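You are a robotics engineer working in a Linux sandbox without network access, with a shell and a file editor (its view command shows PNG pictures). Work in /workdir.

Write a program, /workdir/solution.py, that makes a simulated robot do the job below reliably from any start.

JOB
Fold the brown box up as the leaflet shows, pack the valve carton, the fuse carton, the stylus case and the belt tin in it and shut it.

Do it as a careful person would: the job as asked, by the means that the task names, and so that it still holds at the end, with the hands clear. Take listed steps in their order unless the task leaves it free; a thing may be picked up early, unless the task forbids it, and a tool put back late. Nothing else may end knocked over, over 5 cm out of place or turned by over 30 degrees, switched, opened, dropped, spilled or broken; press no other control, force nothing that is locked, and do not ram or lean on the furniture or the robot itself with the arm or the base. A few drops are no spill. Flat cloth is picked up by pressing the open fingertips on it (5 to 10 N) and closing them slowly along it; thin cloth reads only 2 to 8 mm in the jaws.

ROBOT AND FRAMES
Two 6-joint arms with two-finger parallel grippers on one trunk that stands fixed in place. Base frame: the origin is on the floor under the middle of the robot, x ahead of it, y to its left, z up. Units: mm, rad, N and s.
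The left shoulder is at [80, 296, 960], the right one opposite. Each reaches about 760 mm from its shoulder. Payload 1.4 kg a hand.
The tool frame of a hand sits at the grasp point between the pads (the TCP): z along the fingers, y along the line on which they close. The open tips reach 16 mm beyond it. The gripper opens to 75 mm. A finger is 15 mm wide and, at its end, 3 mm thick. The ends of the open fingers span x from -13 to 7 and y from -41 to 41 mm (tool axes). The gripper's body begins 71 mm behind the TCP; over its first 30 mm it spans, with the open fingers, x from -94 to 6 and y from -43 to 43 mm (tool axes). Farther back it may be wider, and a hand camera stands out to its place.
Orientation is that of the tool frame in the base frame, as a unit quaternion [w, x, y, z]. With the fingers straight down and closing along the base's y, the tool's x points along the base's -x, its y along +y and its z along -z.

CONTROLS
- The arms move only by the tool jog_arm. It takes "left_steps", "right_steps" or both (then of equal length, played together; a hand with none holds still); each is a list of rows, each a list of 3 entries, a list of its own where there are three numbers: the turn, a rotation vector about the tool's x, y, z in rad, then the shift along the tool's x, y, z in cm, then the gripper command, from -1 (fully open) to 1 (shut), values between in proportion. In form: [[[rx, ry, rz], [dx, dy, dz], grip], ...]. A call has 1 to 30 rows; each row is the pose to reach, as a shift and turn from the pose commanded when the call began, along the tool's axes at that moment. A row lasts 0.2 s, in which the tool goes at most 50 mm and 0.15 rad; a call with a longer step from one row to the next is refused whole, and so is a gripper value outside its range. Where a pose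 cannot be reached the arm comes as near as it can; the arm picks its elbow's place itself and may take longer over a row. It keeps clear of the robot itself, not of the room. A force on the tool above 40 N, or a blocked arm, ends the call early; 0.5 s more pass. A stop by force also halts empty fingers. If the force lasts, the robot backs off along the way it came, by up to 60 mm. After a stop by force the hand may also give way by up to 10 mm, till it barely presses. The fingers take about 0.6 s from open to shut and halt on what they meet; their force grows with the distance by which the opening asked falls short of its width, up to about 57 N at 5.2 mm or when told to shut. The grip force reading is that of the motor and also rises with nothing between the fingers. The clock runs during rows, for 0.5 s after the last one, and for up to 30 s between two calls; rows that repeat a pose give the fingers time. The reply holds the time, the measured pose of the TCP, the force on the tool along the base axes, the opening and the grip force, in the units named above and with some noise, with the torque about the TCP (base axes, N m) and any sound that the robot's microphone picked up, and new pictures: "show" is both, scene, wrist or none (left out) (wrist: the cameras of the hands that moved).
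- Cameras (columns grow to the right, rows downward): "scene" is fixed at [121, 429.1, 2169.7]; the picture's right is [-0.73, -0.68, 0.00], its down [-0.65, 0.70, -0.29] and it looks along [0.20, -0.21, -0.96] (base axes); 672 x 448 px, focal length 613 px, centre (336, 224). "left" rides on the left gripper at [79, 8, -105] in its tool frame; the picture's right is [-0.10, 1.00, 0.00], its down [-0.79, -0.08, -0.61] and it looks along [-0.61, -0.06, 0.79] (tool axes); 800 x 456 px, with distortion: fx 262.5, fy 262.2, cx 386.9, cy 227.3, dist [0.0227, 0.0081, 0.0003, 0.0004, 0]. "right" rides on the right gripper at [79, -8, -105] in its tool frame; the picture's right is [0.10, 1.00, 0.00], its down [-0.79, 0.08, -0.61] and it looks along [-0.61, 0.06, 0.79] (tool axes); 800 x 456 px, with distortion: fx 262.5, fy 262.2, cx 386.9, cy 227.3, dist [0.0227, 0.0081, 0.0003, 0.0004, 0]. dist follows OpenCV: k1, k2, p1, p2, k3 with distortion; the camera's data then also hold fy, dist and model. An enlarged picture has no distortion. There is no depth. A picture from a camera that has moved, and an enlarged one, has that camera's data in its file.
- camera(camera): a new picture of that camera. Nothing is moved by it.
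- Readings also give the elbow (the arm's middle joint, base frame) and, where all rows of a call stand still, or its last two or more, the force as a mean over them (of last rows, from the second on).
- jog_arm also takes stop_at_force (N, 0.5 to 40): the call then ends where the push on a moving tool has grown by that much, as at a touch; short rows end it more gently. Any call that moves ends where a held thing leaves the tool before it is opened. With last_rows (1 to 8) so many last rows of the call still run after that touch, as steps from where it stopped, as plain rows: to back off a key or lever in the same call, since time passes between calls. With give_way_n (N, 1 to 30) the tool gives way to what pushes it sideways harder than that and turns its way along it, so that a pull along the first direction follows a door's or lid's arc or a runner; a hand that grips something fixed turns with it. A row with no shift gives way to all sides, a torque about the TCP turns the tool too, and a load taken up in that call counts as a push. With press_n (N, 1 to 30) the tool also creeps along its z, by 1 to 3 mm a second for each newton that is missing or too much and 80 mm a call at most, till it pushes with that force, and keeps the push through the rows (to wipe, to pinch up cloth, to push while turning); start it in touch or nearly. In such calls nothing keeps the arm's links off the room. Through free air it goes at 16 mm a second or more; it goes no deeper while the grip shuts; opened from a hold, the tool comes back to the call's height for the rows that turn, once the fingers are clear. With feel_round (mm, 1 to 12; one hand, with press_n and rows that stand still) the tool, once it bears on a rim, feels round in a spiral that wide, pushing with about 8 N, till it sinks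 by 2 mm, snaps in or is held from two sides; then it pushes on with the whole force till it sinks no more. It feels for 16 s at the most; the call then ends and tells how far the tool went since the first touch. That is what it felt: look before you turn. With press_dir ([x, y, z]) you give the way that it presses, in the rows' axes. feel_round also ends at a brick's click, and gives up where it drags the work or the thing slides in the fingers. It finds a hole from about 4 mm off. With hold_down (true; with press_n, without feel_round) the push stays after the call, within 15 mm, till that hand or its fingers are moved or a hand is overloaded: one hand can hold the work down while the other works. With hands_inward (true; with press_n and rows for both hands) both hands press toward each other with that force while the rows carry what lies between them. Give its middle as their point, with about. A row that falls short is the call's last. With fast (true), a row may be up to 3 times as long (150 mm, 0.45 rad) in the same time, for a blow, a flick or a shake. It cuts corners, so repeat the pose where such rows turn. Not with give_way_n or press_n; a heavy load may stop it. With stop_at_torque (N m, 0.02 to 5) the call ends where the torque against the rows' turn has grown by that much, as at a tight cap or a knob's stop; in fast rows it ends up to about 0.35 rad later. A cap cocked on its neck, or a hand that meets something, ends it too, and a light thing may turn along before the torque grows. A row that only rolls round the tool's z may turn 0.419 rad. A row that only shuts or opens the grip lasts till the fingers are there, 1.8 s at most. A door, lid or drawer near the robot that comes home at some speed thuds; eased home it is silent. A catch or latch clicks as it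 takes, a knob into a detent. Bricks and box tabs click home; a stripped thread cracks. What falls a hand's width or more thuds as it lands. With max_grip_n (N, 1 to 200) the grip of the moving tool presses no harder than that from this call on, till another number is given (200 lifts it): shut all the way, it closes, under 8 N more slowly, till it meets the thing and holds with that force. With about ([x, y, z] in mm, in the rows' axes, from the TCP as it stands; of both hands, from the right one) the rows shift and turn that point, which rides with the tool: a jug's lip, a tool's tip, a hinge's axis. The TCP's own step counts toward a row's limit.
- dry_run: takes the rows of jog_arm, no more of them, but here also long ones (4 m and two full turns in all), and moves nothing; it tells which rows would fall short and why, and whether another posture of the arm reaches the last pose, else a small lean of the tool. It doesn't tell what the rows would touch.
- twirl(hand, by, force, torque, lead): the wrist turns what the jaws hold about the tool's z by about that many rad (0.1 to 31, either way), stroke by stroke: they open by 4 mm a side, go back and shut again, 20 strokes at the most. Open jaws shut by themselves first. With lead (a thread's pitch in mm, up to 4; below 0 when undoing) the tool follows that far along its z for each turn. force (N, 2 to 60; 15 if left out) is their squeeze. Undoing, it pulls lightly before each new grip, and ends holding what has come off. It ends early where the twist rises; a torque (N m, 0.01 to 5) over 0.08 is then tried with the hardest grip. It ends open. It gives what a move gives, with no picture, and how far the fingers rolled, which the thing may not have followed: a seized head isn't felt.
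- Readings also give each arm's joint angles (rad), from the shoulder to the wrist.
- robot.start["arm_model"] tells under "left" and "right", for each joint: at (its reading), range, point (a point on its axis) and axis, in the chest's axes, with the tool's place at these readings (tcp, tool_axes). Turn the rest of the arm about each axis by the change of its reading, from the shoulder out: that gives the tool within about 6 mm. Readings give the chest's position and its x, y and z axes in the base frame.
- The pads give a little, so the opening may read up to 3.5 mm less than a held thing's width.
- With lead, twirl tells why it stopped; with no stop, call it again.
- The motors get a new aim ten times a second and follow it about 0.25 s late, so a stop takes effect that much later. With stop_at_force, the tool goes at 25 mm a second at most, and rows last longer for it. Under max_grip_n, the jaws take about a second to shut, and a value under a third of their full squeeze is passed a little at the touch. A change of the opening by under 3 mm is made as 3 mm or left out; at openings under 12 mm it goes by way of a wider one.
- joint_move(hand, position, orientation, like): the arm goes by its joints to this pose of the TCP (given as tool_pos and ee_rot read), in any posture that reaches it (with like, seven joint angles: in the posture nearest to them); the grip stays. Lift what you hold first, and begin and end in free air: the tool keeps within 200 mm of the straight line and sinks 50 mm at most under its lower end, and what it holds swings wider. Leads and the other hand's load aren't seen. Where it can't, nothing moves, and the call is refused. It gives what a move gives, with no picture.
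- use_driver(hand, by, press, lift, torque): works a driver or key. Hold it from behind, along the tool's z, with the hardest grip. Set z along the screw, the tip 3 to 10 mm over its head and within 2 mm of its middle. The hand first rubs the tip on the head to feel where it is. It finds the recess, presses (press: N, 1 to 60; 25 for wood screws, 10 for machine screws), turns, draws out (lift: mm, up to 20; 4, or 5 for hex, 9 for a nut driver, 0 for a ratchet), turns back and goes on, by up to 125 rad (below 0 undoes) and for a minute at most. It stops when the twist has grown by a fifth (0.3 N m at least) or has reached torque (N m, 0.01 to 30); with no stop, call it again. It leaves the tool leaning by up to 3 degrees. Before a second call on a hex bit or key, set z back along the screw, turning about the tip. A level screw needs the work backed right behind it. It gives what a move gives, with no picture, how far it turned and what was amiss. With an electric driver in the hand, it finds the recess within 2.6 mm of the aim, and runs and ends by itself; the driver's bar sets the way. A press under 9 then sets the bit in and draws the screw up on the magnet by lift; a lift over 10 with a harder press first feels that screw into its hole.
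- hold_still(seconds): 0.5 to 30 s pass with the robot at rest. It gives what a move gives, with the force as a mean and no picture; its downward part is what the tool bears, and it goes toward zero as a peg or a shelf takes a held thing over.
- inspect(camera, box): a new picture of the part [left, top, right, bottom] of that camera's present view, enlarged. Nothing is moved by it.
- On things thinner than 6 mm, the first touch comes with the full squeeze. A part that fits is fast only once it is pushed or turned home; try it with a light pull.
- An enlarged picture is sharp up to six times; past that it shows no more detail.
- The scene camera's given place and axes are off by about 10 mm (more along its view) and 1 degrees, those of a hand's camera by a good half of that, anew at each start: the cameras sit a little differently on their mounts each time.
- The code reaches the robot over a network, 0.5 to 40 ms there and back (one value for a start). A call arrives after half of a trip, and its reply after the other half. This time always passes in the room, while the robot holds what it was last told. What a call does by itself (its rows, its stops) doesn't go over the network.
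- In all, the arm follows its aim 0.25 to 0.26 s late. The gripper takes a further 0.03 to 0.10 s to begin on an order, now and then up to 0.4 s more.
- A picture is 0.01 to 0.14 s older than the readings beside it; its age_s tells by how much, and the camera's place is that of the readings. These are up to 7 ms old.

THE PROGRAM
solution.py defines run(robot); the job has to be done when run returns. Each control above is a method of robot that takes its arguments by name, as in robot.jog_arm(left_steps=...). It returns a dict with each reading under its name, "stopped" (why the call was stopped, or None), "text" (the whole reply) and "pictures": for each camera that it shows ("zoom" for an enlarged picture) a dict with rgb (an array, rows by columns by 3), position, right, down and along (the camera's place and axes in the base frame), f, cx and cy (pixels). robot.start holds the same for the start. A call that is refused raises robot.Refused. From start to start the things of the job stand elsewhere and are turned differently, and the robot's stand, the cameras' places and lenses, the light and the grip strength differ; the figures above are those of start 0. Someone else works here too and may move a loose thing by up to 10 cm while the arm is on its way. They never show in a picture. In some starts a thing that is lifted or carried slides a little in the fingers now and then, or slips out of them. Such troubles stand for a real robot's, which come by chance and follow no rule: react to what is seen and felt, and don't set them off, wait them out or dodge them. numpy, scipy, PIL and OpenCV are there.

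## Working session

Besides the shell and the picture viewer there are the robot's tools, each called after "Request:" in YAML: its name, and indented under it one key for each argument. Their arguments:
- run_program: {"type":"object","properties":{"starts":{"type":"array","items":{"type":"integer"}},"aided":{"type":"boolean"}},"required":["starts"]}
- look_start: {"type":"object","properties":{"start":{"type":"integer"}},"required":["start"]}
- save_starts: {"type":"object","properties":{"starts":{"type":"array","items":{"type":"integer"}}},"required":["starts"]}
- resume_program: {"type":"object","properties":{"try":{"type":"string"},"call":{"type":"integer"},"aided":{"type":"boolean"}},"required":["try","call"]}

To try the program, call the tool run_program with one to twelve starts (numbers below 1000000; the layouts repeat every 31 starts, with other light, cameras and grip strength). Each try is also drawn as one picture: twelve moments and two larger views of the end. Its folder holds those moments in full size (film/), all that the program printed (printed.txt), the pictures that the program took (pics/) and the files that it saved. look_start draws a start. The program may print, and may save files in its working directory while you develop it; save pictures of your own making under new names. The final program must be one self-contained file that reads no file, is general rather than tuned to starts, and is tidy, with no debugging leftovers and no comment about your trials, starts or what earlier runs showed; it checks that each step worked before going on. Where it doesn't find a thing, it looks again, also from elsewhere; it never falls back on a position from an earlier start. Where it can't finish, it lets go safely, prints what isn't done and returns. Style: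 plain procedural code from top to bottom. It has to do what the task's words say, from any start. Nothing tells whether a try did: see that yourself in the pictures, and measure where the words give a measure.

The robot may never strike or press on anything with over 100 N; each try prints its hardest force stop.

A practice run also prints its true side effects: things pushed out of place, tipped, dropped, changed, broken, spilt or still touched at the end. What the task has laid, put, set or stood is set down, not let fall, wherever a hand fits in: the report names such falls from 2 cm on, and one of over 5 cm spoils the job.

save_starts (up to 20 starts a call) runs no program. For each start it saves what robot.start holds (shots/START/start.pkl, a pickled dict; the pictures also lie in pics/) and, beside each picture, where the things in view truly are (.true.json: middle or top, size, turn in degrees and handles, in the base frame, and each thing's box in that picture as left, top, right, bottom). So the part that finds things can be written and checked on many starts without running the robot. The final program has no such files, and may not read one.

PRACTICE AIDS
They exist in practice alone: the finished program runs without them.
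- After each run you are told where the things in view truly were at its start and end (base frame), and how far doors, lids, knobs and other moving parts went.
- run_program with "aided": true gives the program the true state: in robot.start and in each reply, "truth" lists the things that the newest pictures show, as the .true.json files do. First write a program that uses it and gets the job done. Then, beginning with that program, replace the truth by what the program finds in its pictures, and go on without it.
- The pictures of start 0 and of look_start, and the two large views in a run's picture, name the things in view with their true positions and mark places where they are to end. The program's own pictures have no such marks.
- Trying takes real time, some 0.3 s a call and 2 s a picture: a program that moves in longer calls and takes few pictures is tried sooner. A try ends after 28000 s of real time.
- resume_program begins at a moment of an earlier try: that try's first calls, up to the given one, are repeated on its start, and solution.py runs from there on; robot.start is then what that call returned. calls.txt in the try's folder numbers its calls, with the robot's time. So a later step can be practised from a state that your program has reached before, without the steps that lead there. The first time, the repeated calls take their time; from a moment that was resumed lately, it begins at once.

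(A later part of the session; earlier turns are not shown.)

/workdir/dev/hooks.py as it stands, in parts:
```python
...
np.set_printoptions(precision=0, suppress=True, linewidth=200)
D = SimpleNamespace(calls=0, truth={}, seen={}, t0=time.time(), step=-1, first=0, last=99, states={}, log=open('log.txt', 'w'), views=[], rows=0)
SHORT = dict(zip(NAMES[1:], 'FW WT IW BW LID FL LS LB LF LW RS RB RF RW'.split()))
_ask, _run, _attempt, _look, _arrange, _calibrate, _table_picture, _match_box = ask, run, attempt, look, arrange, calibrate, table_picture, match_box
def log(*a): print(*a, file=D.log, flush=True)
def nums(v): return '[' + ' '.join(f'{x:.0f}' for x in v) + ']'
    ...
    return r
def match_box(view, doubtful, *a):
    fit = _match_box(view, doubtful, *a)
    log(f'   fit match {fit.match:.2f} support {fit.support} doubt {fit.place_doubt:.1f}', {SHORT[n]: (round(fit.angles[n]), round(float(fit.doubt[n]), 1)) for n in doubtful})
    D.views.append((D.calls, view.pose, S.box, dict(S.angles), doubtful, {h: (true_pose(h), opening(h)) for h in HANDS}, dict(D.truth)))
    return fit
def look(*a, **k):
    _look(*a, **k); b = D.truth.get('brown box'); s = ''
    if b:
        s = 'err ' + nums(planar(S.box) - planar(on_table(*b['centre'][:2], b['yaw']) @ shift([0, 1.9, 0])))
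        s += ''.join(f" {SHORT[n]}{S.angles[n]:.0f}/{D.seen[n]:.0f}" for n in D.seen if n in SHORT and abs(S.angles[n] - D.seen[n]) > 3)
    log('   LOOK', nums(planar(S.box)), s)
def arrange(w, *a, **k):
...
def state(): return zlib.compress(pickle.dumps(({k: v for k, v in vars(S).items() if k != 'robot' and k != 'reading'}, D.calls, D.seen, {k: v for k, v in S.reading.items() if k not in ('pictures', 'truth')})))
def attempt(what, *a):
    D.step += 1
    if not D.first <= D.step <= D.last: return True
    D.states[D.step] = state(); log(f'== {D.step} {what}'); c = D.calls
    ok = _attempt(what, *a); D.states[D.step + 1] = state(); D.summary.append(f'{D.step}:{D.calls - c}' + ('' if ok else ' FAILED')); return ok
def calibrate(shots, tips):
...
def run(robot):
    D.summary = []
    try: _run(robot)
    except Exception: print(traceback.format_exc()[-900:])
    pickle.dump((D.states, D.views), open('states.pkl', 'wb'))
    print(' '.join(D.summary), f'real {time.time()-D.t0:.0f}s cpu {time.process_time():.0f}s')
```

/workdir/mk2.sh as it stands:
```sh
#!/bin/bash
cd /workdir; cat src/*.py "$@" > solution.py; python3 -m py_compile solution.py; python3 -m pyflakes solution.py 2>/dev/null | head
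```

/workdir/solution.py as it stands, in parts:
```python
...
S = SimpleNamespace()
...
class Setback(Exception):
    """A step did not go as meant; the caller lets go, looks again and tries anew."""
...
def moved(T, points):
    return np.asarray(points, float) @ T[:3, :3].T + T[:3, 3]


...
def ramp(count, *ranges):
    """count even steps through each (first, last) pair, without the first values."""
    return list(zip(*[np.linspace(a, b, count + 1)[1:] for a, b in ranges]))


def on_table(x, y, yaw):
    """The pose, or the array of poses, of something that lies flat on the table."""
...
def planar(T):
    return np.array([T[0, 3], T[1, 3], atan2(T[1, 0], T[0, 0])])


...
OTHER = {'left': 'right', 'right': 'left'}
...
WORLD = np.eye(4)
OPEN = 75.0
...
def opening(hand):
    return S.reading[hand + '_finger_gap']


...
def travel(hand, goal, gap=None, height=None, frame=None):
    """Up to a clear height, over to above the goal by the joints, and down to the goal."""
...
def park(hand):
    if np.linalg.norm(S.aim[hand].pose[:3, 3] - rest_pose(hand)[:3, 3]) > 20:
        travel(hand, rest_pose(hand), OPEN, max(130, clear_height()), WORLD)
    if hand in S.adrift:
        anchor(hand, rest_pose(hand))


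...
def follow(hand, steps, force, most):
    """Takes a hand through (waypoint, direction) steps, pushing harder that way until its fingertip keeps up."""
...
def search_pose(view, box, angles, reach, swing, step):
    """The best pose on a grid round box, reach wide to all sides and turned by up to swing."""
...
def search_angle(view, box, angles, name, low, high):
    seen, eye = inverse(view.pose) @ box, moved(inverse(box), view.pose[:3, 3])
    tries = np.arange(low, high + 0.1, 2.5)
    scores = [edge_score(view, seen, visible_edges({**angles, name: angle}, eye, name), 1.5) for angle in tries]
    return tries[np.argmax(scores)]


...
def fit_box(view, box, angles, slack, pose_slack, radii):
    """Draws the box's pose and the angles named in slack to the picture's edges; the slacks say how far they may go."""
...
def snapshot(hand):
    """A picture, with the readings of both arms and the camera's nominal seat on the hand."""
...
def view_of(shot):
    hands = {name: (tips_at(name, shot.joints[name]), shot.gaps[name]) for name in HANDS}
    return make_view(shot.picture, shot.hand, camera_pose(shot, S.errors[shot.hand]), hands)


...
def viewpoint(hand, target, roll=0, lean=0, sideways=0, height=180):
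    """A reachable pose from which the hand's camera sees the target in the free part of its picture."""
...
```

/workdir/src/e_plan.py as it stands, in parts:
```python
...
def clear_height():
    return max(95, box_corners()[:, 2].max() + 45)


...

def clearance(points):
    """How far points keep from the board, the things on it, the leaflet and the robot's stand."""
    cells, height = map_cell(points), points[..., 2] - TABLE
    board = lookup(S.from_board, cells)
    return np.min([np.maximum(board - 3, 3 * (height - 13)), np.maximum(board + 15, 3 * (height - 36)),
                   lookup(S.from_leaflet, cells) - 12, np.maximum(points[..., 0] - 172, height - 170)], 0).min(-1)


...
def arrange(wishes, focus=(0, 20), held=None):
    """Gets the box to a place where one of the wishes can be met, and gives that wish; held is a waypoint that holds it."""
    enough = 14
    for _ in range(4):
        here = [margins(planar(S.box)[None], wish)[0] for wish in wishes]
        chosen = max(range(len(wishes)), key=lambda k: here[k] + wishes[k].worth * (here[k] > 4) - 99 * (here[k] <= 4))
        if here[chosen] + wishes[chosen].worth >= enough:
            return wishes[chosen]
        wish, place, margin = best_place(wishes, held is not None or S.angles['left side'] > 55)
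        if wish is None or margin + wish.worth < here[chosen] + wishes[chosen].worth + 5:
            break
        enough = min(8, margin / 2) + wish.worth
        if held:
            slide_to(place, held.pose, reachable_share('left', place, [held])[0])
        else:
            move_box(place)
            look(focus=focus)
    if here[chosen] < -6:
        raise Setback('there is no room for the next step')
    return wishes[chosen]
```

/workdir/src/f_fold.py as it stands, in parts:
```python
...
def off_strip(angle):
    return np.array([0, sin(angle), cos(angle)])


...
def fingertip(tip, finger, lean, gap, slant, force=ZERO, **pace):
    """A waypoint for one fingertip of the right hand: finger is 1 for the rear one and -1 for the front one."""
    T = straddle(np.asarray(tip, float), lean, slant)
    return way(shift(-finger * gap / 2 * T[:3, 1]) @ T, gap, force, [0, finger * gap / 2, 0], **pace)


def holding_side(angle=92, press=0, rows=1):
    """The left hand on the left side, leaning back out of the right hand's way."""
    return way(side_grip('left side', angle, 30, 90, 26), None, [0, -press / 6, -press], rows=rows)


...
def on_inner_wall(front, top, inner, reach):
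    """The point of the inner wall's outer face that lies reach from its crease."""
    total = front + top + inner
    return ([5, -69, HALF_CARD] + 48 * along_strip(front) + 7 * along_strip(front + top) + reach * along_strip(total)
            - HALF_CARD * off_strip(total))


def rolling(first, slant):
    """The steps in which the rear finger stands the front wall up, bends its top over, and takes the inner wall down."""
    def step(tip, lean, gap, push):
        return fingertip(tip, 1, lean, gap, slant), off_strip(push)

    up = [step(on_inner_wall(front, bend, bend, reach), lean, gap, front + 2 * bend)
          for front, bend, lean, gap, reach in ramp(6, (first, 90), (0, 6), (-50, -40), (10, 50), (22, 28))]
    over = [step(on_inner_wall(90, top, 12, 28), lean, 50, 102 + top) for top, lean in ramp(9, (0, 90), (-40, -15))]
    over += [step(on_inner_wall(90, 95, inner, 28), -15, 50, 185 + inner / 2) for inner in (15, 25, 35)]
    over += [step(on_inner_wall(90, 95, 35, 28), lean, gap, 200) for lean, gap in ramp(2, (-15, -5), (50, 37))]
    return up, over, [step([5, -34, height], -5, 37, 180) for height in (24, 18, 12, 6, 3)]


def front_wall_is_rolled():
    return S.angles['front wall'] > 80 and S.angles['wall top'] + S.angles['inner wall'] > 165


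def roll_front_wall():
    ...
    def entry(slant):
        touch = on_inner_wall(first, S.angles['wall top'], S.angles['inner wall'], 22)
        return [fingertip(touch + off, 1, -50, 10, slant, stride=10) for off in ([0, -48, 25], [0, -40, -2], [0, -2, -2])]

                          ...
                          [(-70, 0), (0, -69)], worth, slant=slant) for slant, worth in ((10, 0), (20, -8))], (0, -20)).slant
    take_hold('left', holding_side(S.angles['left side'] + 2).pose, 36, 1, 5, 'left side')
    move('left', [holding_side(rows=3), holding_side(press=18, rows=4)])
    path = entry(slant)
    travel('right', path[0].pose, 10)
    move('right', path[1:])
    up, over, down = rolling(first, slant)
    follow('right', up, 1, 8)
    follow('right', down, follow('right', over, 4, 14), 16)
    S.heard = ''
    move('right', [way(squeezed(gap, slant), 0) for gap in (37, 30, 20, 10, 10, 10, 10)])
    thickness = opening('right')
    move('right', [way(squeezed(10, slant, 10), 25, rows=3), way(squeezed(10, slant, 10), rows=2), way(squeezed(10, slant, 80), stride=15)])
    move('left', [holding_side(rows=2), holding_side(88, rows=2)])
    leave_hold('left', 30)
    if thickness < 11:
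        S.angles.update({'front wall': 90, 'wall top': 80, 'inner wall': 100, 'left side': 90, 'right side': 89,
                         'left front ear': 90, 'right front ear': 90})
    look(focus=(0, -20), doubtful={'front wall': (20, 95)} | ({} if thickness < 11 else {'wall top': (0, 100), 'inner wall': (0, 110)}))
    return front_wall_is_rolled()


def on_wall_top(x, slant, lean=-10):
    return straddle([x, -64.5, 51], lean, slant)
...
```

View /workdir/runs/073_start2/film.png

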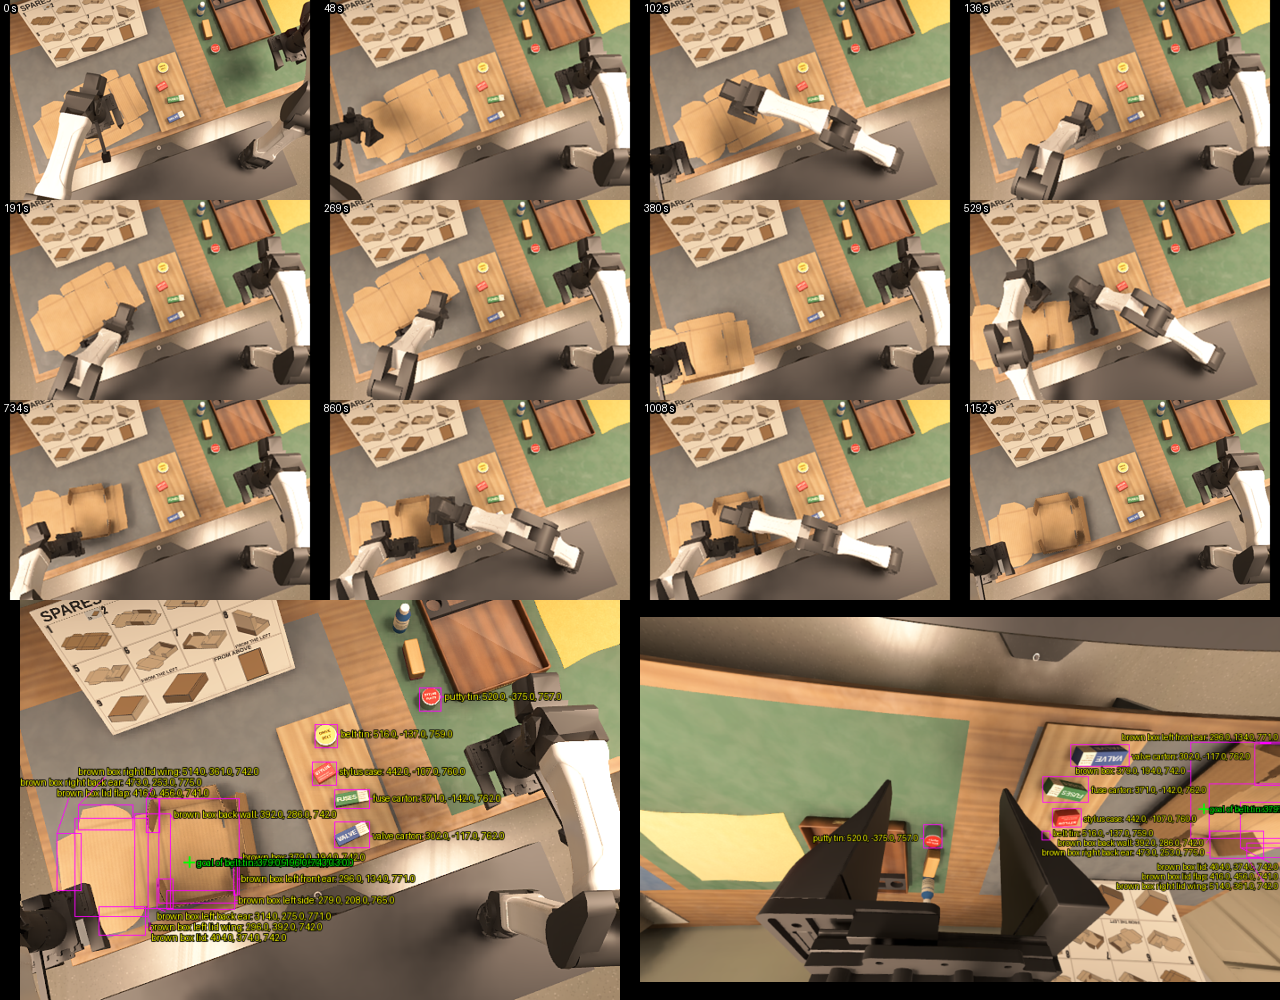

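```bash
cd /workdir && cat dev/e15.py; cat runs/034*/printed.txt | cut -c1-160 | tail -32; cat runs/035*/printed.txt | cut -c1-160 | head -12; cat runs/033*/printed.txt | cut -c1-160 | tail -22
```

```text
def run(robot):
    resume(robot);x=5
    P=lambda y,z:np.array([x,y,z]);top=lambda a,b,c,s:wallpt(x,a,b,c,s)-1.4*nv(a+b+c)
    step=lambda c,l,g,sg,n:(rhand(c,l,g,sg),g,[0,sg*g/2,0],n)
    L=lambda N,Fy=0,**k:W(sidegrip(92),f=np.array([0,-Fy,-N]),**k)
    try:
        F=follow('right',[step(top(90,95,c,28),-15,50,1,nv(185+c*.5)) for c in (15,25,35)],4,12,tag='IW')
        c=top(90,95,35,28)
        play('narrow',right=[rtip(c,l,g,F*nv(200)) for l,g in lin(4,(-15,-5),(50,37))])
        F=follow('right',[step(P(-34,z),-5,37,1,-Z) for z in (24,18,12,6,3)],F,16,tag='plunge')
        call('camera',camera='right')
        mid=lambda g,z,l,D,ask:W(rhand(np.array([x,-70.4+g/2,z]),l,0),ask,np.array([0,0,-D]))
        play('squeeze',right=[mid(g,4,-3,0,0) for g in (37,30,20,10,10,10,10)],show='wrist')
        play('open',right=[W(rhand(np.array([x,-65.5,10]),0,0),25,n=3),W(rhand(np.array([x,-65.5,80]),0,0),v=15)],show='wrist')
        play('off',left=[L(0,n=2),W(sidegrip(88),30,n=3),W(up(sidegrip(88),60),v=15)],show='both')
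    finally: save()
   IW F4.0 lag-3 e[-0.5 -7.3 -1.5]  LS91 RS91 LF92 LB78 RF92 RB78 FW91 WT98 IW11 box396,164,741,y-19,t0
   IW F3.7 lag1 e[-0.  -3.4  2. ] 
   IW F3.8 lag3 e[1.7 0.1 3.1]  IW15
#125 narrow R d[ 2.  -0.5  2.8] F[-4 -9  5] g36.6/1 
   plunge F4.0 lag10 e[ 0.2 -3.1  9.7]  IW17
   plunge F5.5 lag5 e[ 0.2 -2.8  4.7]  IW26
   plunge F6.2 lag-3 e[ 0.2 -3.6 -3.3]  IW41
   plunge F5.7 lag-10 e[ 0.1 -3.3 -9.7]  IW46
   plunge F4.2 lag-3 e[-0.5 -2.9 -3. ]  LF90 RF90
   plunge F3.8 lag-0 e[-0.2 -3.  -0. ] 
#133 squeeze R d[ 0.9 -4.  -0.9] F[1 5 0] g8.9/50  RS88 WT71 IW109
#134 open R d[ 0.7 -2.8 -3.3] F[ 0 -1  0] g24.8/0  WT79 IW100
#135 off L d[ 0.7 -1.2  1.5] F[ 2  1 -2] g29.6/0 
   heard click, click
#137 press R d[-2.1 -3.9 -5.7] F[-1 -2 21] g0.0/39  LS91 RS89 LF90 LB78 RF90 RB78 FW90 WT83 IW96 box395,164,741,y-19,t0
#138 up R d[-1.   0.6 -0.3] F[ 1 -1 -1] g0.0/39 
#144 close L d[-4.2 -0.8 -2.5] F[-4  2 17] g69.9/14 
#145 tilt th34 L d[-3.1 -1.4 -3.3] F[ 1  3 14] g55.5/0 
#146 back L d[-9.8  1.  -2. ] F[ 0  2 19] g74.7/0 
#147 close L d[-6.5 -1.  -2.3] F[-4  2 18] g61.8/14 
#148 tilt th70 L d[-8.6 -3.  -4.1] F[-7 -3 15] g47.7/2 
#149 back L d[-15.   -0.2  -1.1] F[-1  5 20] g74.7/0  box397,161,742,y-20,t0
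#152 shut L d[1.9 0.1 2.4] F[ 0 -1  0] g2.2/51  box401,163,748,y-20,t4
#153 carry L d[5.4 0.3 1.5] F[ 3  2 -1] g2.2/50  box334,154,748,y-22,t4
#154 fold L d[-0.4  0.5  1.2] F[-5 -2  2] g2.2/50  box336,155,746,y-24,t3
   up F1.7 lag4 e[ 0.1 -4.  -4.5]  RF87 FW84
   up F2.6 lag3 e[ 0.3 -4.4 -5.1]  LF90 RF92 FW91 WT8 IW6
   WT F4.0 lag3 e[-0.9 -5.  -4.2]  WT12 IW9
   WT F5.6 lag2 e[-0.7 -5.  -4.8]  LF94 RF96 WT20 IW12
   WT F6.8 lag-1 e[-1.6 -3.5 -5.3]  LF96 RF100 WT33
   WT F6.2 lag-2 e[-1.5 -5.3 -6.2]  RS75 RF103 WT43 box396,164,743,y-19,t1
   WT F5.5 lag-2 e[-1.6 -7.  -5.6]  RS77 RF105 WT51 BW1
   WT F5.0 lag-2 e[-1.6 -8.5 -5. ]  RS80 RF108 WT59 box396,164,741,y-19,t0
   WT F4.6 lag-1 e[-1.2 -9.3 -1.9]  RS82 WT65
   WT F4.5 lag-3 e[-1.5 -8.8 -2.9]  RS88 RF106 WT80
   WT F4.1 lag-4 e[-0.7 -8.9 -1.7]  RS91 RF100 WT90
   IW F3.7 lag-1 e[-0.6 -5.2  0.1]  LF90 RF94 WT97 IW10
   IW F3.6 lag0 e[-0.2 -2.1  0.8]  WT98 IW14
   IW F3.6 lag3 e[ 0.6 -0.6  4.1]  RF91
  stopped: stopped in row 2 (right hand): the held thing left the tool; the commanded pose is now the measured one
   IW F3.9 lag7 e[1.2 0.4 8.4]  IW23
  stopped: stopped in row 2 (right hand): the held thing left the tool; the commanded pose is now the measured one
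   IW F4.5 lag7 e[1.4 0.2 7.5]  IW25
   IW F5.1 lag2 e[ 2.7 -2.2  3.6]  IW27
#130 squeeze R d[-0.1  2.5  5.9] F[ 0 -5  6] g18.1/48  RF90 IW58
#131 open R d[-0.3 -5.3 -8.1] F[ 5 11  0] g24.4/0  RS77 LF88 RF81 FW61 WT63 IW30 box396,162,743,y-19,t1
#132 off L d[19.7  2.  19.6] F[4 0 0] g29.6/0  LS76 LF79 RF79 FW55 box409,162,742,y-22,t0
```

```bash
cd /workdir && wc -l runs/073_start2/calls.txt runs/072_start2/calls.txt; sed -n '1,3p;177,181p' runs/073_start2/calls.txt; tail -3 runs/073_start2/calls.txt; tail -12 runs/073_start2/log.txt | cut -c1-150; grep -c '^#' runs/073_start2/log.txt; ls runs/073_start2 runs/073_start2/pics | head -50
```

```text
  559 runs/073_start2/calls.txt
  230 runs/072_start2/calls.txt
  789 total
1 1.3 s joint_move
2 2.4 s joint_move
3 4.7 s jog_arm
177 453.1 s jog_arm
178 453.2 s camera
179 463.2 s jog_arm
180 464.7 s jog_arm
181 466.2 s jog_arm
557 1148.5 s jog_arm
558 1149.8 s jog_arm
559 1152.4 s jog_arm
#550 leave_hold<roll_front_wall L d[1 1 0] F[0 0 -3] g30.0/0
#551 travel<park R d[-0 2 -1] F[2 1 1] g75.1/0
#552 travel<look L d[0 0 -2] F[-1 0 -0] g75.1/0
#553 snapshot<look
   fit match 0.58 support 59 doubt 0.6 {'FW': (48, 2.5)}
   LOOK [381 194 -8] err [2 -2 -0] LS89/78 LF90/79 RS89/62 RF90/78 IW99/56 FW48/13 WT80/39
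#554 get_clear R d[-0 2 -1] F[2 1 0] g75.1/0
#555 get_clear R d[0 1 0] F[-2 1 -4] g75.1/0
#556 travel<park R d[0 1 -3] F[3 1 2] g75.1/0
#557 get_clear L d[0 0 -2] F[-2 1 -1] g75.1/0
#558 get_clear L d[-0 0 0] F[-0 1 -3] g75.1/0
#559 travel<park L d[-2 1 0] F[0 -0 1] g75.1/0
381
runs/073_start2:
calls.txt
film
film.png
log.txt
pics
printed.txt
solution.py
states.pkl

runs/073_start2/pics:
216_left.json
216_left.png
225_left.json
225_left.png
280_left.json
280_left.png
289_left.json
289_left.png
297_left.json
297_left.png
306_left.json
306_left.png
314_left.json
314_left.png
341_left.json
341_left.png
349_left.json
349_left.png
392_left.json
392_left.png
400_left.json
400_left.png
446_left.json
446_left.png
487_left.json
487_left.png
528_left.json
528_left.png
568_left.json
568_left.png
608_left.json
608_left.png
```

```bash
cd /workdir
cat > dev/sub.py <<'E'
def sub(f,a,b):
    s=open('/workdir/'+f).read(); assert s.count(a)==1,(f,a,s.count(a)); open('/workdir/'+f,'w').write(s.replace(a,b))
def span(f,a,b,new):
    s=open('/workdir/'+f).read(); i=s.index(a); j=s.index(b,i+1) if b else len(s); open('/workdir/'+f,'w').write(s[:i]+new+s[j:])
E
python3 - <<'E'
exec(open('/workdir/dev/sub.py').read())
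span('src/e_plan.py','def match_box(','def clearance(','''def match_box(view, angles, doubtful, reach, swing, step):
    """The fit of the box to a view, after a search for its pose and for the angles of the doubtful panels."""
    box = search_pose(view, S.box, angles, reach, swing, step)
    slack = {name: 10 if name in doubtful else 4 for name in angles if name in doubtful or angles[name] > 3}
    box = fit_box(view, box, angles, {}, [10, 10, 3, 0.5, 0.5, 3], (8, 5)).box
    for name, (low, high) in doubtful.items():
        angles = {**angles, name: search_angle(view, box, angles, name, low, high)}
    fit = fit_box(view, box, angles, slack, [10, 10, 3, 0.5, 0.5, 3], (7, 5, 4, 3, 3))
    fit.unsure = {name: span for name, span in doubtful.items() if fit.doubt[name] >= 3}
    return fit


def look(hand='left', focus=(0, 20), doubtful=None, guesses=None):
    """Finds the box's pose and its panels' angles anew.

    doubtful gives a range for each angle that may have changed much. guesses, where the box may be in one of several
    states, gives for each its angles and its doubtful ones.
    """
    guesses, placed = guesses or [({}, doubtful or {})], False
    park(OTHER[hand])
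    for roll, extra in ((0, 0), (65, 20), (-65, 20), (0, 90), (40, 100)):
        T = viewpoint(hand, moved(S.box, [*focus, 0]), roll, height=max(160, clear_height() + 10) + extra)
        if T is None:
            continue
        travel(hand, T, OPEN, frame=WORLD)
        view = view_of(snapshot(hand))
        for search in ((16, 4, 4), (130, 40, 8)):
            fits = [match_box(view, {**S.angles, **angles}, ranges, *search) for angles, ranges in guesses]
            fit = max(fits, key=lambda fit: fit.support * fit.match ** 2)
            if fit.match > 0.5 and fit.support > 35 and fit.place_doubt < 1.5:
                S.box, S.angles, guesses, placed = on_table(*planar(fit.box)), fit.angles, [({}, fit.unsure)], True
                if not fit.unsure:
                    return
                break
    if not placed:
        raise Setback('the box was not made out')


''')
sub('src/e_plan.py','''        if wish is None or margin + wish.worth < here[chosen] + wishes[chosen].worth + 5:
            break
''','''        if wish is None or margin + wish.worth < here[chosen] + wishes[chosen].worth + 5:
            break
        if (abs(place - planar(S.box)) < [8, 8, 3]).all():
            break
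''')
span('src/f_fold.py','def rolling(','def front_wall_is_rolled','''def rolling(first, slant):
    """The steps in which the rear finger stands the front wall up, bends its top over, and takes the inner wall down."""
    def step(tip, lean, gap, push):
        return fingertip(tip, 1, lean, gap, slant), off_strip(push)

    up = [step(on_inner_wall(front, bend, bend, 14), lean, gap, front + 2 * bend)
          for front, bend, lean, gap in ramp(6, (first, 90), (0, 5), (-50, -40), (10, 50))]
    over = [step(on_inner_wall(90, top, 8, 14), lean, 50, 96 + 0.8 * top) for top, lean in ramp(9, (5, 104), (-40, -15))]
    across = [step(on_inner_wall(90, 90, inner, reach), -15, 50, push) for inner, reach, push in ((5, 21, 145), (10, 28, 150), (25, 28, 190))]
    across += [step(on_inner_wall(90, 95, 35, 28), lean, gap, 200) for lean, gap in ramp(2, (-15, -5), (50, 37))]
    return up, over, across + [step([5, -34, height], -5, 37, 180) for height in (24, 18, 12, 6, 3)]


''')
sub('src/f_fold.py',"S.angles['inner wall'], 22)","S.angles['inner wall'], 14)")
sub('src/f_fold.py',"([0, -48, 25], [0, -40, -2], [0, -2, -2])","([0, -56, 25], [0, -48, -2], [0, -2, -2])")
sub('src/f_fold.py',"""    follow('right', down, follow('right', over, 4, 14), 16)
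""","""    follow('right', over, 6, 22)
    follow('right', down, 6, 16)
""")
span('src/f_fold.py',"    if thickness < 11:","    return front_wall_is_rolled()\n\n\ndef on_wall_top","""    look_at_front_wall()
""")
sub('src/f_fold.py',"    thickness = opening('right')\n","")
sub('src/f_fold.py',"def front_wall_is_rolled():","""def look_at_front_wall():
    upright = ('left side', 'right side', 'left front ear', 'right front ear')
    caught = {'front wall': 90, 'wall top': 81, 'inner wall': 98, **dict.fromkeys(upright, 90)}
    sprung = {'front wall': 50, 'wall top': 45, 'inner wall': 55, **dict.fromkeys(upright, 78)}
    ranges = {'front wall': (0, 70), 'inner wall': (0, 70)}
    look(focus=(0, -20), guesses=[(caught, {}), (sprung, ranges), ({**sprung, 'wall top': 15, 'inner wall': 10}, ranges)])


def front_wall_is_rolled():""")
sub('dev/hooks.py',"""def match_box(view, doubtful, *a):
    fit = _match_box(view, doubtful, *a)""","""def match_box(view, angles, doubtful, *a):
    fit = _match_box(view, angles, doubtful, *a)""")
sub('dev/hooks.py',"dict(S.angles), doubtful,","dict(angles), doubtful,")
sub('dev/hooks.py',"    log('   LOOK', nums(planar(S.box)), s)","    log('   LOOK', nums(planar(S.box)), s); D.states[f'c{D.calls}'] = state()")
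sub('dev/hooks.py',"    ok = _attempt(what, *a);","""    step, n = a[0], [0]
    def counted(*b):
        n[0] += 1
        if n[0] > D.tries: raise RuntimeError('dev: enough tries')
        return step(*b)
    ok = _attempt(what, step if step is survey else counted, *a[1:]);""")
sub('dev/hooks.py',"views=[], rows=0","views=[], rows=0, tries=6")
sub('dev/hooks.py',"print(traceback.format_exc()[-900:])","print(traceback.format_exc()[-900:] if 'dev: enough' not in traceback.format_exc()[-30:] else 'enough tries')")
E
cat > dev/mkres.py <<'E'
"""mkres.py RUN FIRST[:CALL] [LAST] [TRIES] [files]: solution.py that goes on from step FIRST of that run (or from the look at CALL)"""
import sys,pickle,zlib,base64,glob,os
run=glob.glob(f'/workdir/runs/{sys.argv[1]}*')[0];first,_,call=sys.argv[2].partition(':');first=int(first);last=int(sys.argv[3]) if len(sys.argv)>3 else 99
tries=int(sys.argv[4]) if len(sys.argv)>4 else 6
blob=pickle.load(open(run+'/states.pkl','rb'))[0]['c'+call if call else first]
open('/workdir/dev/resume.py','w').write(f'''
_begin = begin
def begin(robot):
    st, D.calls, D.seen, S.reading = pickle.loads(zlib.decompress(base64.b64decode({base64.b64encode(blob)!r})))
    vars(S).update(st); S.robot = robot; D.first, D.last, D.tries = {first}, {last}, {tries}
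    vars(S).setdefault('packed', [])
''')
os.system('/workdir/mk2.sh dev/hooks.py '+' '.join(sys.argv[5:])+' dev/resume.py');print('resume',os.path.basename(run),'call',pickle.loads(zlib.decompress(blob))[1])
E
python3 dev/mkres.py 073 5 10 1
```

```text
resume 073_start2 call 294
```

```bash
cd /workdir && python3 - <<'E'
exec(open('/workdir/dev/sub.py').read())
span('src/e_plan.py','def match_box(','def look(','''def match_box(view, given, doubtful, reach, swing, step):
    """The fit of the box to a view, after a search for its pose and for the angles of the doubtful panels."""
    box, angles = search_pose(view, S.box, given, reach, swing, step), dict(given)
    slack = {name: 10 if name in doubtful else 4 for name in angles if name in doubtful or angles[name] > 3}
    box = fit_box(view, box, angles, {}, [10, 10, 3, 0.5, 0.5, 3], (8, 5)).box
    for name, (low, high) in doubtful.items():
        angles[name] = search_angle(view, box, angles, name, low, high)
    fit = fit_box(view, box, angles, slack, [10, 10, 3, 0.5, 0.5, 3], (7, 5, 4, 3, 3))
    fit.angles = {name: fit.angles[name] if fit.doubt.get(name, 9) < 3 else given[name] for name in given}
    fit.unsure = {name: span for name, span in doubtful.items() if fit.doubt[name] >= 3}
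    return fit


''')
E
python3 dev/mkres.py 073 5 10 1
```

```text
resume 073_start2 call 294
```

Request:
resume_program:
  try: "073_start2"
  call: 294
  aided: true

```text
start 2: the program ran to its end; ended at 840 s after 59 calls; force stops 0; side effects: none; picture: runs/074_start2/film.png
truly, at the start (base frame, mm): brown box middle [432.0, 160.0, 741.0], turned 8.0 degrees; valve carton middle [302.0, -117.0, 762.0], turned -84.0 degrees; brown box inside top [432.0, 162.0, 743.0], turned 8.0 degrees; fuse carton middle [371.0, -142.0, 762.0], turned -99.0 degrees; stylus case middle [442.0, -107.0, 760.0], turned -78.0 degrees; belt tin middle [516.0, -137.0, 759.0], turned -90.0 degrees; brown box left side middle [313.0, 143.0, 741.0], turned to 0.0 degrees (shut 90.0, open 0.0); brown box left front ear middle [327.0, 49.0, 741.0], turned to -0.0 degrees (shut 90.0, open 0.0); brown box left back ear middle [300.0, 235.0, 741.0], turned to 0.0 degrees (shut 90.0, open 0.0); brown box front wall middle [446.0, 68.0, 741.0], turned to -0.0 degrees (shut 90.0, open 0.0); brown box wall top middle [449.0, 40.0, 741.0], turned to -0.0 degrees (shut 90.0, open 0.0); brown box back wall middle [419.0, 252.0, 741.0], turned to -0.0 degrees (shut 90.0, open 0.0); brown box inner wall middle [453.0, 14.0, 741.0], turned to -0.0 degrees (shut 90.0, open 0.0); brown box left lid wing middle [298.0, 327.0, 741.0], turned to 0.0 degrees (shut 90.0, open 0.0); putty tin middle [520.0, -375.0, 757.0], turned -100.0 degrees; brown box lid middle [407.0, 339.0, 741.0], turned to -0.0 degrees (shut 90.0, open 0.0)
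truly, at the end (base frame, mm): brown box middle [389.0, 174.0, 742.0], turned -10.0 degrees; valve carton middle [302.0, -117.0, 762.0], turned -84.0 degrees; brown box inside top [390.0, 176.0, 743.0], turned -10.0 degrees; fuse carton middle [371.0, -142.0, 762.0], turned -99.0 degrees; stylus case middle [442.0, -107.0, 760.0], turned -78.0 degrees; belt tin middle [516.0, -137.0, 759.0], turned -90.0 degrees; brown box inner wall middle [376.0, 97.0, 797.0], turned to 59.2 degrees (shut 90.0, open 0.0); brown box left front ear middle [305.0, 116.0, 771.0], turned to 78.7 degrees (shut 90.0, open 0.0); brown box left side middle [289.0, 191.0, 765.0], turned to 77.7 degrees (shut 90.0, open 0.0); brown box wall top middle [372.0, 77.0, 783.0], turned to 40.6 degrees (shut 90.0, open 0.0); brown box left back ear middle [327.0, 257.0, 771.0], turned to 77.8 degrees (shut 90.0, open 0.0); brown box front wall middle [375.0, 91.0, 760.0], turned to 51.5 degrees (shut 90.0, open 0.0); brown box back wall middle [405.0, 266.0, 742.0], turned to -0.1 degrees (shut 90.0, open 0.0); brown box right back ear middle [476.0, 231.0, 771.0], turned to 77.9 degrees (shut 90.0, open 0.0); brown box right side middle [490.0, 157.0, 765.0], turned to 77.6 degrees (shut 90.0, open 0.0); putty tin middle [520.0, -375.0, 757.0], turned -100.0 degrees
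truly, parts that move: brown box left side turns from 90 (shut) to 0 (open) degrees: 0 at the start, 0 to 92 on the way, 77.7 at the end; brown box left front ear turns from 90 (shut) to 0 (open) degrees: -0 at the start, -1 to 139.9 on the way, 78.7 at the end; brown box left back ear turns from 90 (shut) to 0 (open) degrees: 0 at the start, -1 to 139.5 on the way, 77.8 at the end; brown box front wall turns from 90 (shut) to 0 (open) degrees: -0 at the start, -5 to 90.7 on the way, 51.5 at the end; brown box wall top turns from 90 (shut) to 0 (open) degrees: -0 at the start, -0.1 to 73.5 on the way, 40.6 at the end; brown box back wall turns from 90 (shut) to 0 (open) degrees: -0 at the start, -0.4 to 2.1 on the way, -0.1 at the end; brown box inner wall turns from 90 (shut) to 0 (open) degrees: -0 at the start, -0 to 112.6 on the way, 59.2 at the end; brown box left lid wing turns from 90 (shut) to 0 (open) degrees: 0 at the start, 0 to 1.1 on the way, 1 at the end
enough tries
 real 326s cpu 11s
```

```bash
cd /workdir; cat > dev/lg.sh <<'E'
#!/bin/bash
# lg.sh RUN [from call] [to call]
f=$(ls -d /workdir/runs/$1*| head -1)/log.txt
awk -v a=${2:-0} -v b=${3:-99999} '/^#/{n=substr($1,2)+0} n>=a&&n<=b' $f | grep -v "travel<look\|travel<park\|snapshot\|travel<take_hold\|let_go\|get_clear" | sed 's/<roll_front_wall//; s/ F\[/F[/g' | cut -c1-170
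E
chmod +x dev/lg.sh; dev/lg.sh 074 303 | head -130
```

```text
#304 take_hold L d[-2 0 -2]F[0 1 2] g35.9/0
#305 set_jaws<clamp L d[-0 0 -2]F[1 -0 -0] g2.2/50 LS80
#306 roll_front_wall<counted L d[-2 -0 -4]F[-1 2 13] g2.2/50 LS92 LF88 FW36
#307 travel R d[-2 -1 -1]F[1 0 1] g9.6/0
#308 roll_front_wall<counted R d[1 0 -0]F[-5 -3 3] g9.6/0
#309 follow R d[0 3 4]F[-1 -1 -3] g16.6/0 FW46
#310 follow R d[0 1 1]F[0 -1 -4] g23.3/0 FW51
#311 follow R d[-0 -3 -3]F[-1 -2 -1] g30.3/0 FW57
#312 follow R d[-0 -3 -2]F[0 -3 0] g36.3/0 FW67 RF81 RS73
#313 follow R d[-1 -1 -0]F[-2 -5 1] g43.7/0 FW79 RF86
#314 follow R d[-1 -1 1]F[-0 -3 3] g49.6/0 FW89 RF89
#315 follow R d[-1 1 1]F[-1 -5 1] g49.2/0 WT9 IW6 FW91 RF92 LF90
#316 follow R d[-1 -1 2]F[0 -6 5] g49.6/0 WT12 IW8
#317 follow R d[-1 -1 4]F[-2 -8 5] g49.2/0 WT17 IW11 RF94
#318 follow R d[-1 2 3]F[0 -7 6] g49.6/0 WT35 RF100
#319 follow R d[-1 3 1]F[-3 -10 8] g49.6/0 WT50 RF105 RS76
#320 follow R d[-1 2 2]F[-1 -6 9] g49.6/0 WT57 RF106 RS78
#321 follow R d[-1 2 4]F[3 0 9] g49.6/0 WT64 RF108 RS81
#322 follow R d[-1 2 6]F[-2 -7 12] g49.6/0 WT67
#323 follow R d[-1 2 5]F[-3 -9 12] g49.6/0 IW13 RS83
#324 follow R d[-1 2 7]F[-3 -5 14] g49.6/0 WT70
#325 follow R d[-1 2 6]F[-0 -3 16] g49.6/1 WT72 IW16 RS85
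#326 follow R d[-1 1 4]F[-3 -6 16] g50.0/1 WT74 IW23 RF106 RS88
#327 follow R d[-2 5 4]F[1 1 5] g49.6/0 WT68 IW21 RF97 RS85
#328 follow R d[-2 -1 5]F[-3 -7 7] g49.6/0
#329 follow R d[-3 1 4]F[-4 -11 8] g49.6/0 WT71 IW25
#330 follow R d[-2 -2 -5]F[2 4 6] g50.0/1 IW58 RF93 RS87
#331 follow R d[0 -7 -18]F[3 5 2] g44.0/1 IW86 RF91
#332 follow R d[-1 -8 -19]F[-2 -3 2] g37.4/0 IW88 WT73
#333 follow R d[-0 -1 -9]F[-4 -4 2] g37.4/1 IW77 FW88 WT70
#334 follow R d[0 3 -9]F[-3 -4 1] g37.4/0 WT67
#335 follow R d[1 2 -5]F[-5 -7 3] g37.4/1
#336 follow R d[2 3 -1]F[5 8 1] g37.4/2 IW79 WT64
#337 follow R d[1 3 2]F[2 4 2] g37.4/2
#338 roll_front_wall<counted R d[1 1 1]F[2 5 0] g8.9/50 FW90 IW113 WT67
#339 roll_front_wall<counted R d[-0 -2 -5]F[-4 -6 -1] g24.4/0 brown[390 173 741 -10 0] IW59 WT41 FW52 RF78 RS78
#340 roll_front_wall<counted L d[-1 0 -1]F[3 -0 -1] g2.2/50 brown[389 174 743 -10 1] LS87 LF85
#342 leave_hold L d[1 1 1]F[1 -1 -3] g30.0/0
   fit match 0.85 support 75 doubt 0.6 {}
   fit match 0.86 support 134 doubt 0.4 {'FW': (50, 1.1), 'IW': (55, 3.2)}
   fit match 0.60 support 97 doubt 0.4 {'FW': (-6, 2.8), 'IW': (10, 9.8)}
   fit match 0.76 support 110 doubt 0.6 {'IW': (55, 4.4)}
   fit match 0.67 support 73 doubt 0.4 {'IW': (55, 3.4)}
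   fit match 0.91 support 175 doubt 0.4 {'IW': (55, 3.4)}
   fit match 0.65 support 125 doubt 0.8 {'IW': (55, 4.8)}
   LOOK [395 173 -10] err [5 -3 -0] IW55/59 FW47/52 WT45/41
```

```bash
cd /workdir && python3 - <<'E'
exec(open('/workdir/dev/sub.py').read())
sub('src/f_fold.py',"def holding_side(angle=92,","def holding_side(angle=89,")
sub('src/f_fold.py',"ranges = {'front wall': (0, 70), 'inner wall': (0, 70)}","ranges = {'front wall': (0, 70)}")
E
python3 dev/mkres.py 073 5 10 1
```

```text
resume 073_start2 call 294
```

Request:
resume_program:
  try: "073_start2"
  call: 294
  aided: true

```text
start 2: the program ran to its end; ended at 921 s after 84 calls; force stops 0; side effects: none; picture: runs/075_start2/film.png
truly, at the start (base frame, mm): brown box middle [432.0, 160.0, 741.0], turned 8.0 degrees; valve carton middle [302.0, -117.0, 762.0], turned -84.0 degrees; brown box inside top [432.0, 162.0, 743.0], turned 8.0 degrees; fuse carton middle [371.0, -142.0, 762.0], turned -99.0 degrees; stylus case middle [442.0, -107.0, 760.0], turned -78.0 degrees; belt tin middle [516.0, -137.0, 759.0], turned -90.0 degrees; brown box left side middle [313.0, 143.0, 741.0], turned to 0.0 degrees (shut 90.0, open 0.0); brown box left front ear middle [327.0, 49.0, 741.0], turned to -0.0 degrees (shut 90.0, open 0.0); brown box left back ear middle [300.0, 235.0, 741.0], turned to 0.0 degrees (shut 90.0, open 0.0); brown box front wall middle [446.0, 68.0, 741.0], turned to -0.0 degrees (shut 90.0, open 0.0); brown box wall top middle [449.0, 40.0, 741.0], turned to -0.0 degrees (shut 90.0, open 0.0); brown box back wall middle [419.0, 252.0, 741.0], turned to -0.0 degrees (shut 90.0, open 0.0); brown box inner wall middle [453.0, 14.0, 741.0], turned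 to -0.0 degrees (shut 90.0, open 0.0); brown box left lid wing middle [298.0, 327.0, 741.0], turned to 0.0 degrees (shut 90.0, open 0.0); putty tin middle [520.0, -375.0, 757.0], turned -100.0 degrees; brown box lid middle [407.0, 339.0, 741.0], turned to -0.0 degrees (shut 90.0, open 0.0)
truly, at the end (base frame, mm): brown box middle [391.0, 174.0, 742.0], turned -11.0 degrees; valve carton middle [302.0, -117.0, 762.0], turned -84.0 degrees; brown box inside top [391.0, 176.0, 743.0], turned -11.0 degrees; fuse carton middle [371.0, -142.0, 762.0], turned -99.0 degrees; stylus case middle [442.0, -107.0, 760.0], turned -78.0 degrees; belt tin middle [516.0, -137.0, 759.0], turned -90.0 degrees; brown box left lid wing middle [337.0, 373.0, 759.0], turned to 89.7 degrees (shut 90.0, open 0.0); brown box left back ear middle [336.0, 258.0, 766.0], turned to 77.8 degrees (shut 90.0, open 0.0); brown box lid middle [427.0, 352.0, 741.0], turned to 0.0 degrees (shut 90.0, open 0.0); brown box back wall middle [410.0, 266.0, 742.0], turned to -0.1 degrees (shut 90.0, open 0.0); brown box left side middle [296.0, 194.0, 766.0], turned to 88.7 degrees (shut 90.0, open 0.0); brown box right back ear middle [475.0, 230.0, 766.0], turned to 77.8 degrees (shut 90.0, open 0.0); brown box lid flap middle [444.0, 434.0, 742.0], turned to 0.2 degrees (shut 90.0, open 0.0); brown box right lid wing middle [535.0, 333.0, 742.0], turned to 0.6 degrees (shut 90.0, open 0.0); brown box wall top middle [378.0, 110.0, 790.0], turned to 80.6 degrees (shut 90.0, open 0.0); brown box left front ear middle [312.0, 123.0, 766.0], turned to 89.6 degrees (shut 90.0, open 0.0)
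truly, parts that move: brown box left side turns from 90 (shut) to 0 (open) degrees: 0 at the start, 0 to 89.9 on the way, 88.7 at the end; brown box left front ear turns from 90 (shut) to 0 (open) degrees: -0 at the start, -0 to 107.9 on the way, 89.6 at the end; brown box left back ear turns from 90 (shut) to 0 (open) degrees: 0 at the start, 0 to 77.9 on the way, 77.8 at the end; brown box front wall turns from 90 (shut) to 0 (open) degrees: -0 at the start, -0 to 91.3 on the way, 89.5 at the end; brown box wall top turns from 90 (shut) to 0 (open) degrees: -0 at the start, -0 to 97.7 on the way, 80.6 at the end; brown box back wall turns from 90 (shut) to 0 (open) degrees: -0 at the start, -0.4 to 0.2 on the way, -0.1 at the end; brown box inner wall turns from 90 (shut) to 0 (open) degrees: -0 at the start, -0 to 108.8 on the way, 98.5 at the end; brown box left lid wing turns from 90 (shut) to 0 (open) degrees: 0 at the start, 0 to 167.1 on the way, 89.7 at the end
enough tries
5:47 6:3 real 165s cpu 16s
```

```bash
cd /workdir; dev/lg.sh 075 305 | head -130
```

```text
#305 set_jaws<clamp L d[-2 0 -2]F[1 1 -0] g2.2/50 brown[388 177 742 -9 0] LS80
#306 roll_front_wall<counted L d[-2 -1 -3]F[2 2 15] g2.2/50 LS89 LF85 FW36
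#307 travel R d[-2 -1 -1]F[0 -0 2] g9.6/0
#308 roll_front_wall<counted R d[0 1 1]F[-1 -1 1] g9.6/0
#309 follow R d[-0 3 4]F[-1 0 -1] g16.6/0 FW46
#310 follow R d[-0 0 0]F[-1 -1 -2] g23.3/0 FW51 LF86
#311 follow R d[-1 -3 -3]F[0 -2 -2] g30.3/0 FW57
#312 follow R d[-1 -3 -2]F[-3 -7 1] g36.3/0 FW67 RF81 RS73
#313 follow R d[-1 -3 -1]F[-2 -6 0] g43.7/0 FW78 RF85 LF89
#314 follow R d[-0 -1 -1]F[-4 -6 2] g50.3/0 FW89 RF89
#315 follow R d[-1 -0 1]F[1 -5 -1] g50.3/0 WT8 IW5 RF92
#316 follow R d[-1 -1 2]F[-1 -7 4] g50.3/0 WT12 IW8 FW91 LF93
#317 follow R d[-1 -2 3]F[-3 -10 5] g50.3/0 WT18 IW11 RF95 LF105
#318 follow R d[-1 1 1]F[-2 -8 6] g50.3/0 WT36 RF101 LF108
#319 follow R d[-1 2 1]F[0 -5 8] g50.3/0 WT48 RF105 RS76
#320 follow R d[-0 1 2]F[-1 -7 7] g50.3/0 WT56 RF107 RS79
#321 follow R d[-1 1 3]F[-0 -6 8] g50.3/0 WT63 RS81
#322 follow R d[-0 2 4]F[3 1 10] g50.7/1 WT75 RF109 LF106 RS86
#323 follow R d[-0 2 4]F[-2 -4 12] g50.7/0 WT84 RF99 LF103 RS89
#324 follow R d[-2 3 1]F[-4 -8 4] g50.3/0 IW8 RF93 LF91
#325 follow R d[-2 2 1]F[-0 -5 3] g50.3/0 WT89
#326 follow R d[-0 -0 -1]F[2 3 8] g50.7/1 WT96 IW19
#327 follow R d[-1 2 4]F[-3 -3 7] g43.7/1
#328 follow R d[-0 1 3]F[-4 -6 8] g37.0/0 WT97 IW22 RF90
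#329 follow R d[-1 3 -1]F[6 8 5] g37.4/2 IW36
#330 follow R d[-2 1 -9]F[-0 -0 4] g37.0/1 IW48
#331 follow R d[-1 2 -8]F[-2 -4 5] g37.4/2
#332 follow R d[-1 2 -2]F[0 2 5] g37.4/2
#333 follow R d[-1 2 1]F[-2 -4 5] g37.4/2
#334 roll_front_wall<counted R d[-0 1 1]F[-1 1 -0] g8.9/50 brown[389 175 743 -9 1] IW109 WT71
#335 roll_front_wall<counted R d[1 -2 -2]F[-4 -8 1] g25.2/0 brown[389 175 741 -9 0] WT78 IW101
#336 roll_front_wall<counted L d[-3 -0 -1]F[-0 1 1] g2.2/50 brown[386 176 743 -9 0]
#338 leave_hold L d[0 1 1]F[3 1 -2] g30.0/0
   fit match 0.98 support 89 doubt 0.5 {}
   fit match 0.57 support 95 doubt 0.6 {'FW': (50, 3.4)}
   fit match 0.50 support 81 doubt 0.6 {'FW': (50, 10.0)}
   LOOK [388 175 -9] err [2 -3 -0]
== 6 lock the tabs
   PLAN [388 175 -9] margin 26 worth 0 
#343 travel<press_wall_top R d[-2 -0 -1]F[1 1 1] g0.0/34
#344 press_wall_top<lock_tabs R d[-1 0 1]F[6 9 1] g0.0/35 WT80 IW98 HEARD click, click
== 7 fold the left wing
   PLAN [388 175 -9] margin 26 worth 0 270
#346 travel<raise_flap L d[-1 -0 -2]F[0 0 1] g75.1/0
#347 land<raise_flap L d[-4 1 -2]F[5 0 17] g74.7/0
#348 pry<raise_flap L d[-3 -0 -2]F[-3 1 16] g63.6/13
#349 pry<raise_flap L d[2 1 -5]F[2 3 13] g42.9/0
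#350 pry<raise_flap L d[-9 1 -0]F[0 1 7] g74.7/0
#351 land<raise_flap L d[-3 2 -2]F[1 -1 18] g74.4/0
#352 pry<raise_flap L d[-5 1 -2]F[-4 1 17] g64.0/13 brown[384 177 742 -9 0]
#353 pry<raise_flap L d[-6 1 -3]F[-5 -2 14] g46.2/0 brown[387 175 742 -10 0]
#354 pry<raise_flap L d[-12 2 0]F[-3 -2 9] g74.7/0 brown[389 174 742 -11 0]
#355 raise_flap<fold_flap L d[-0 1 -0]F[0 1 -3] g75.1/0
   fit match 0.86 support 108 doubt 0.4 {'LW': (31, 0.9)}
   LOOK [391 174 -12] err [1 -1 -1]
   PLAN [391 174 -12] margin 26 worth 0 270
#358 travel<fold_flap L d[-2 -0 -1]F[0 0 1] g59.9/0
#359 fold_flap<flatten_wing L d[3 1 2]F[0 2 0] g3.0/10 brown[393 174 742 -12 1] LW66
#360 set_jaws<clamp L d[3 1 2]F[1 0 -0] g3.0/10
#361 fold_flap<flatten_wing L d[3 1 1]F[-1 0 0] g3.0/10 LW68
   PLAN [391 174 -12] margin 26 worth 0 
#362 fold_flap<flatten_wing L d[4 -0 3]F[-1 -1 2] g2.6/10 LW125
#363 fold_flap<flatten_wing L d[2 1 1]F[3 1 2] g2.6/10 LW71
#365 leave_hold<fold_flap L d[0 1 1]F[2 0 -2] g29.6/0
   fit match 0.87 support 101 doubt 0.4 {'LW': (66, 0.6)}
   LOOK [394 175 -12] err [1 -1 0]
   PLAN [394 175 -12] margin 26 worth 0 270
#368 travel<flatten_wing L d[-2 0 -2]F[1 -1 0] g74.7/0
#369 flatten_wing<counted L d[-2 0 -3]F[0 0 3] g74.7/0
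#370 land<flatten_wing L d[-4 1 -3]F[1 -0 18] g74.4/0
#371 flatten_wing<counted L d[-16 0 -3]F[1 1 18] g28.9/0 LW167
#372 flatten_wing<counted L d[-7 1 -1]F[3 1 10] g71.4/0 LW87
#373 land<flatten_wing L d[-6 -1 -3]F[2 1 17] g74.7/0
#374 flatten_wing<counted L d[-19 -1 -2]F[1 3 20] g28.9/0 brown[391 174 742 -11 0] LW164
#375 flatten_wing<counted L d[-10 -1 -1]F[2 1 11] g71.4/0 LW90
#376 flatten_wing<counted L d[-1 1 0]F[0 0 -1] g71.8/0
   fit match 0.91 support 86 doubt 0.5 {'LW': (88, 0.9)}
   LOOK [393 175 -12] err [2 -1 -1] LF96/91
```

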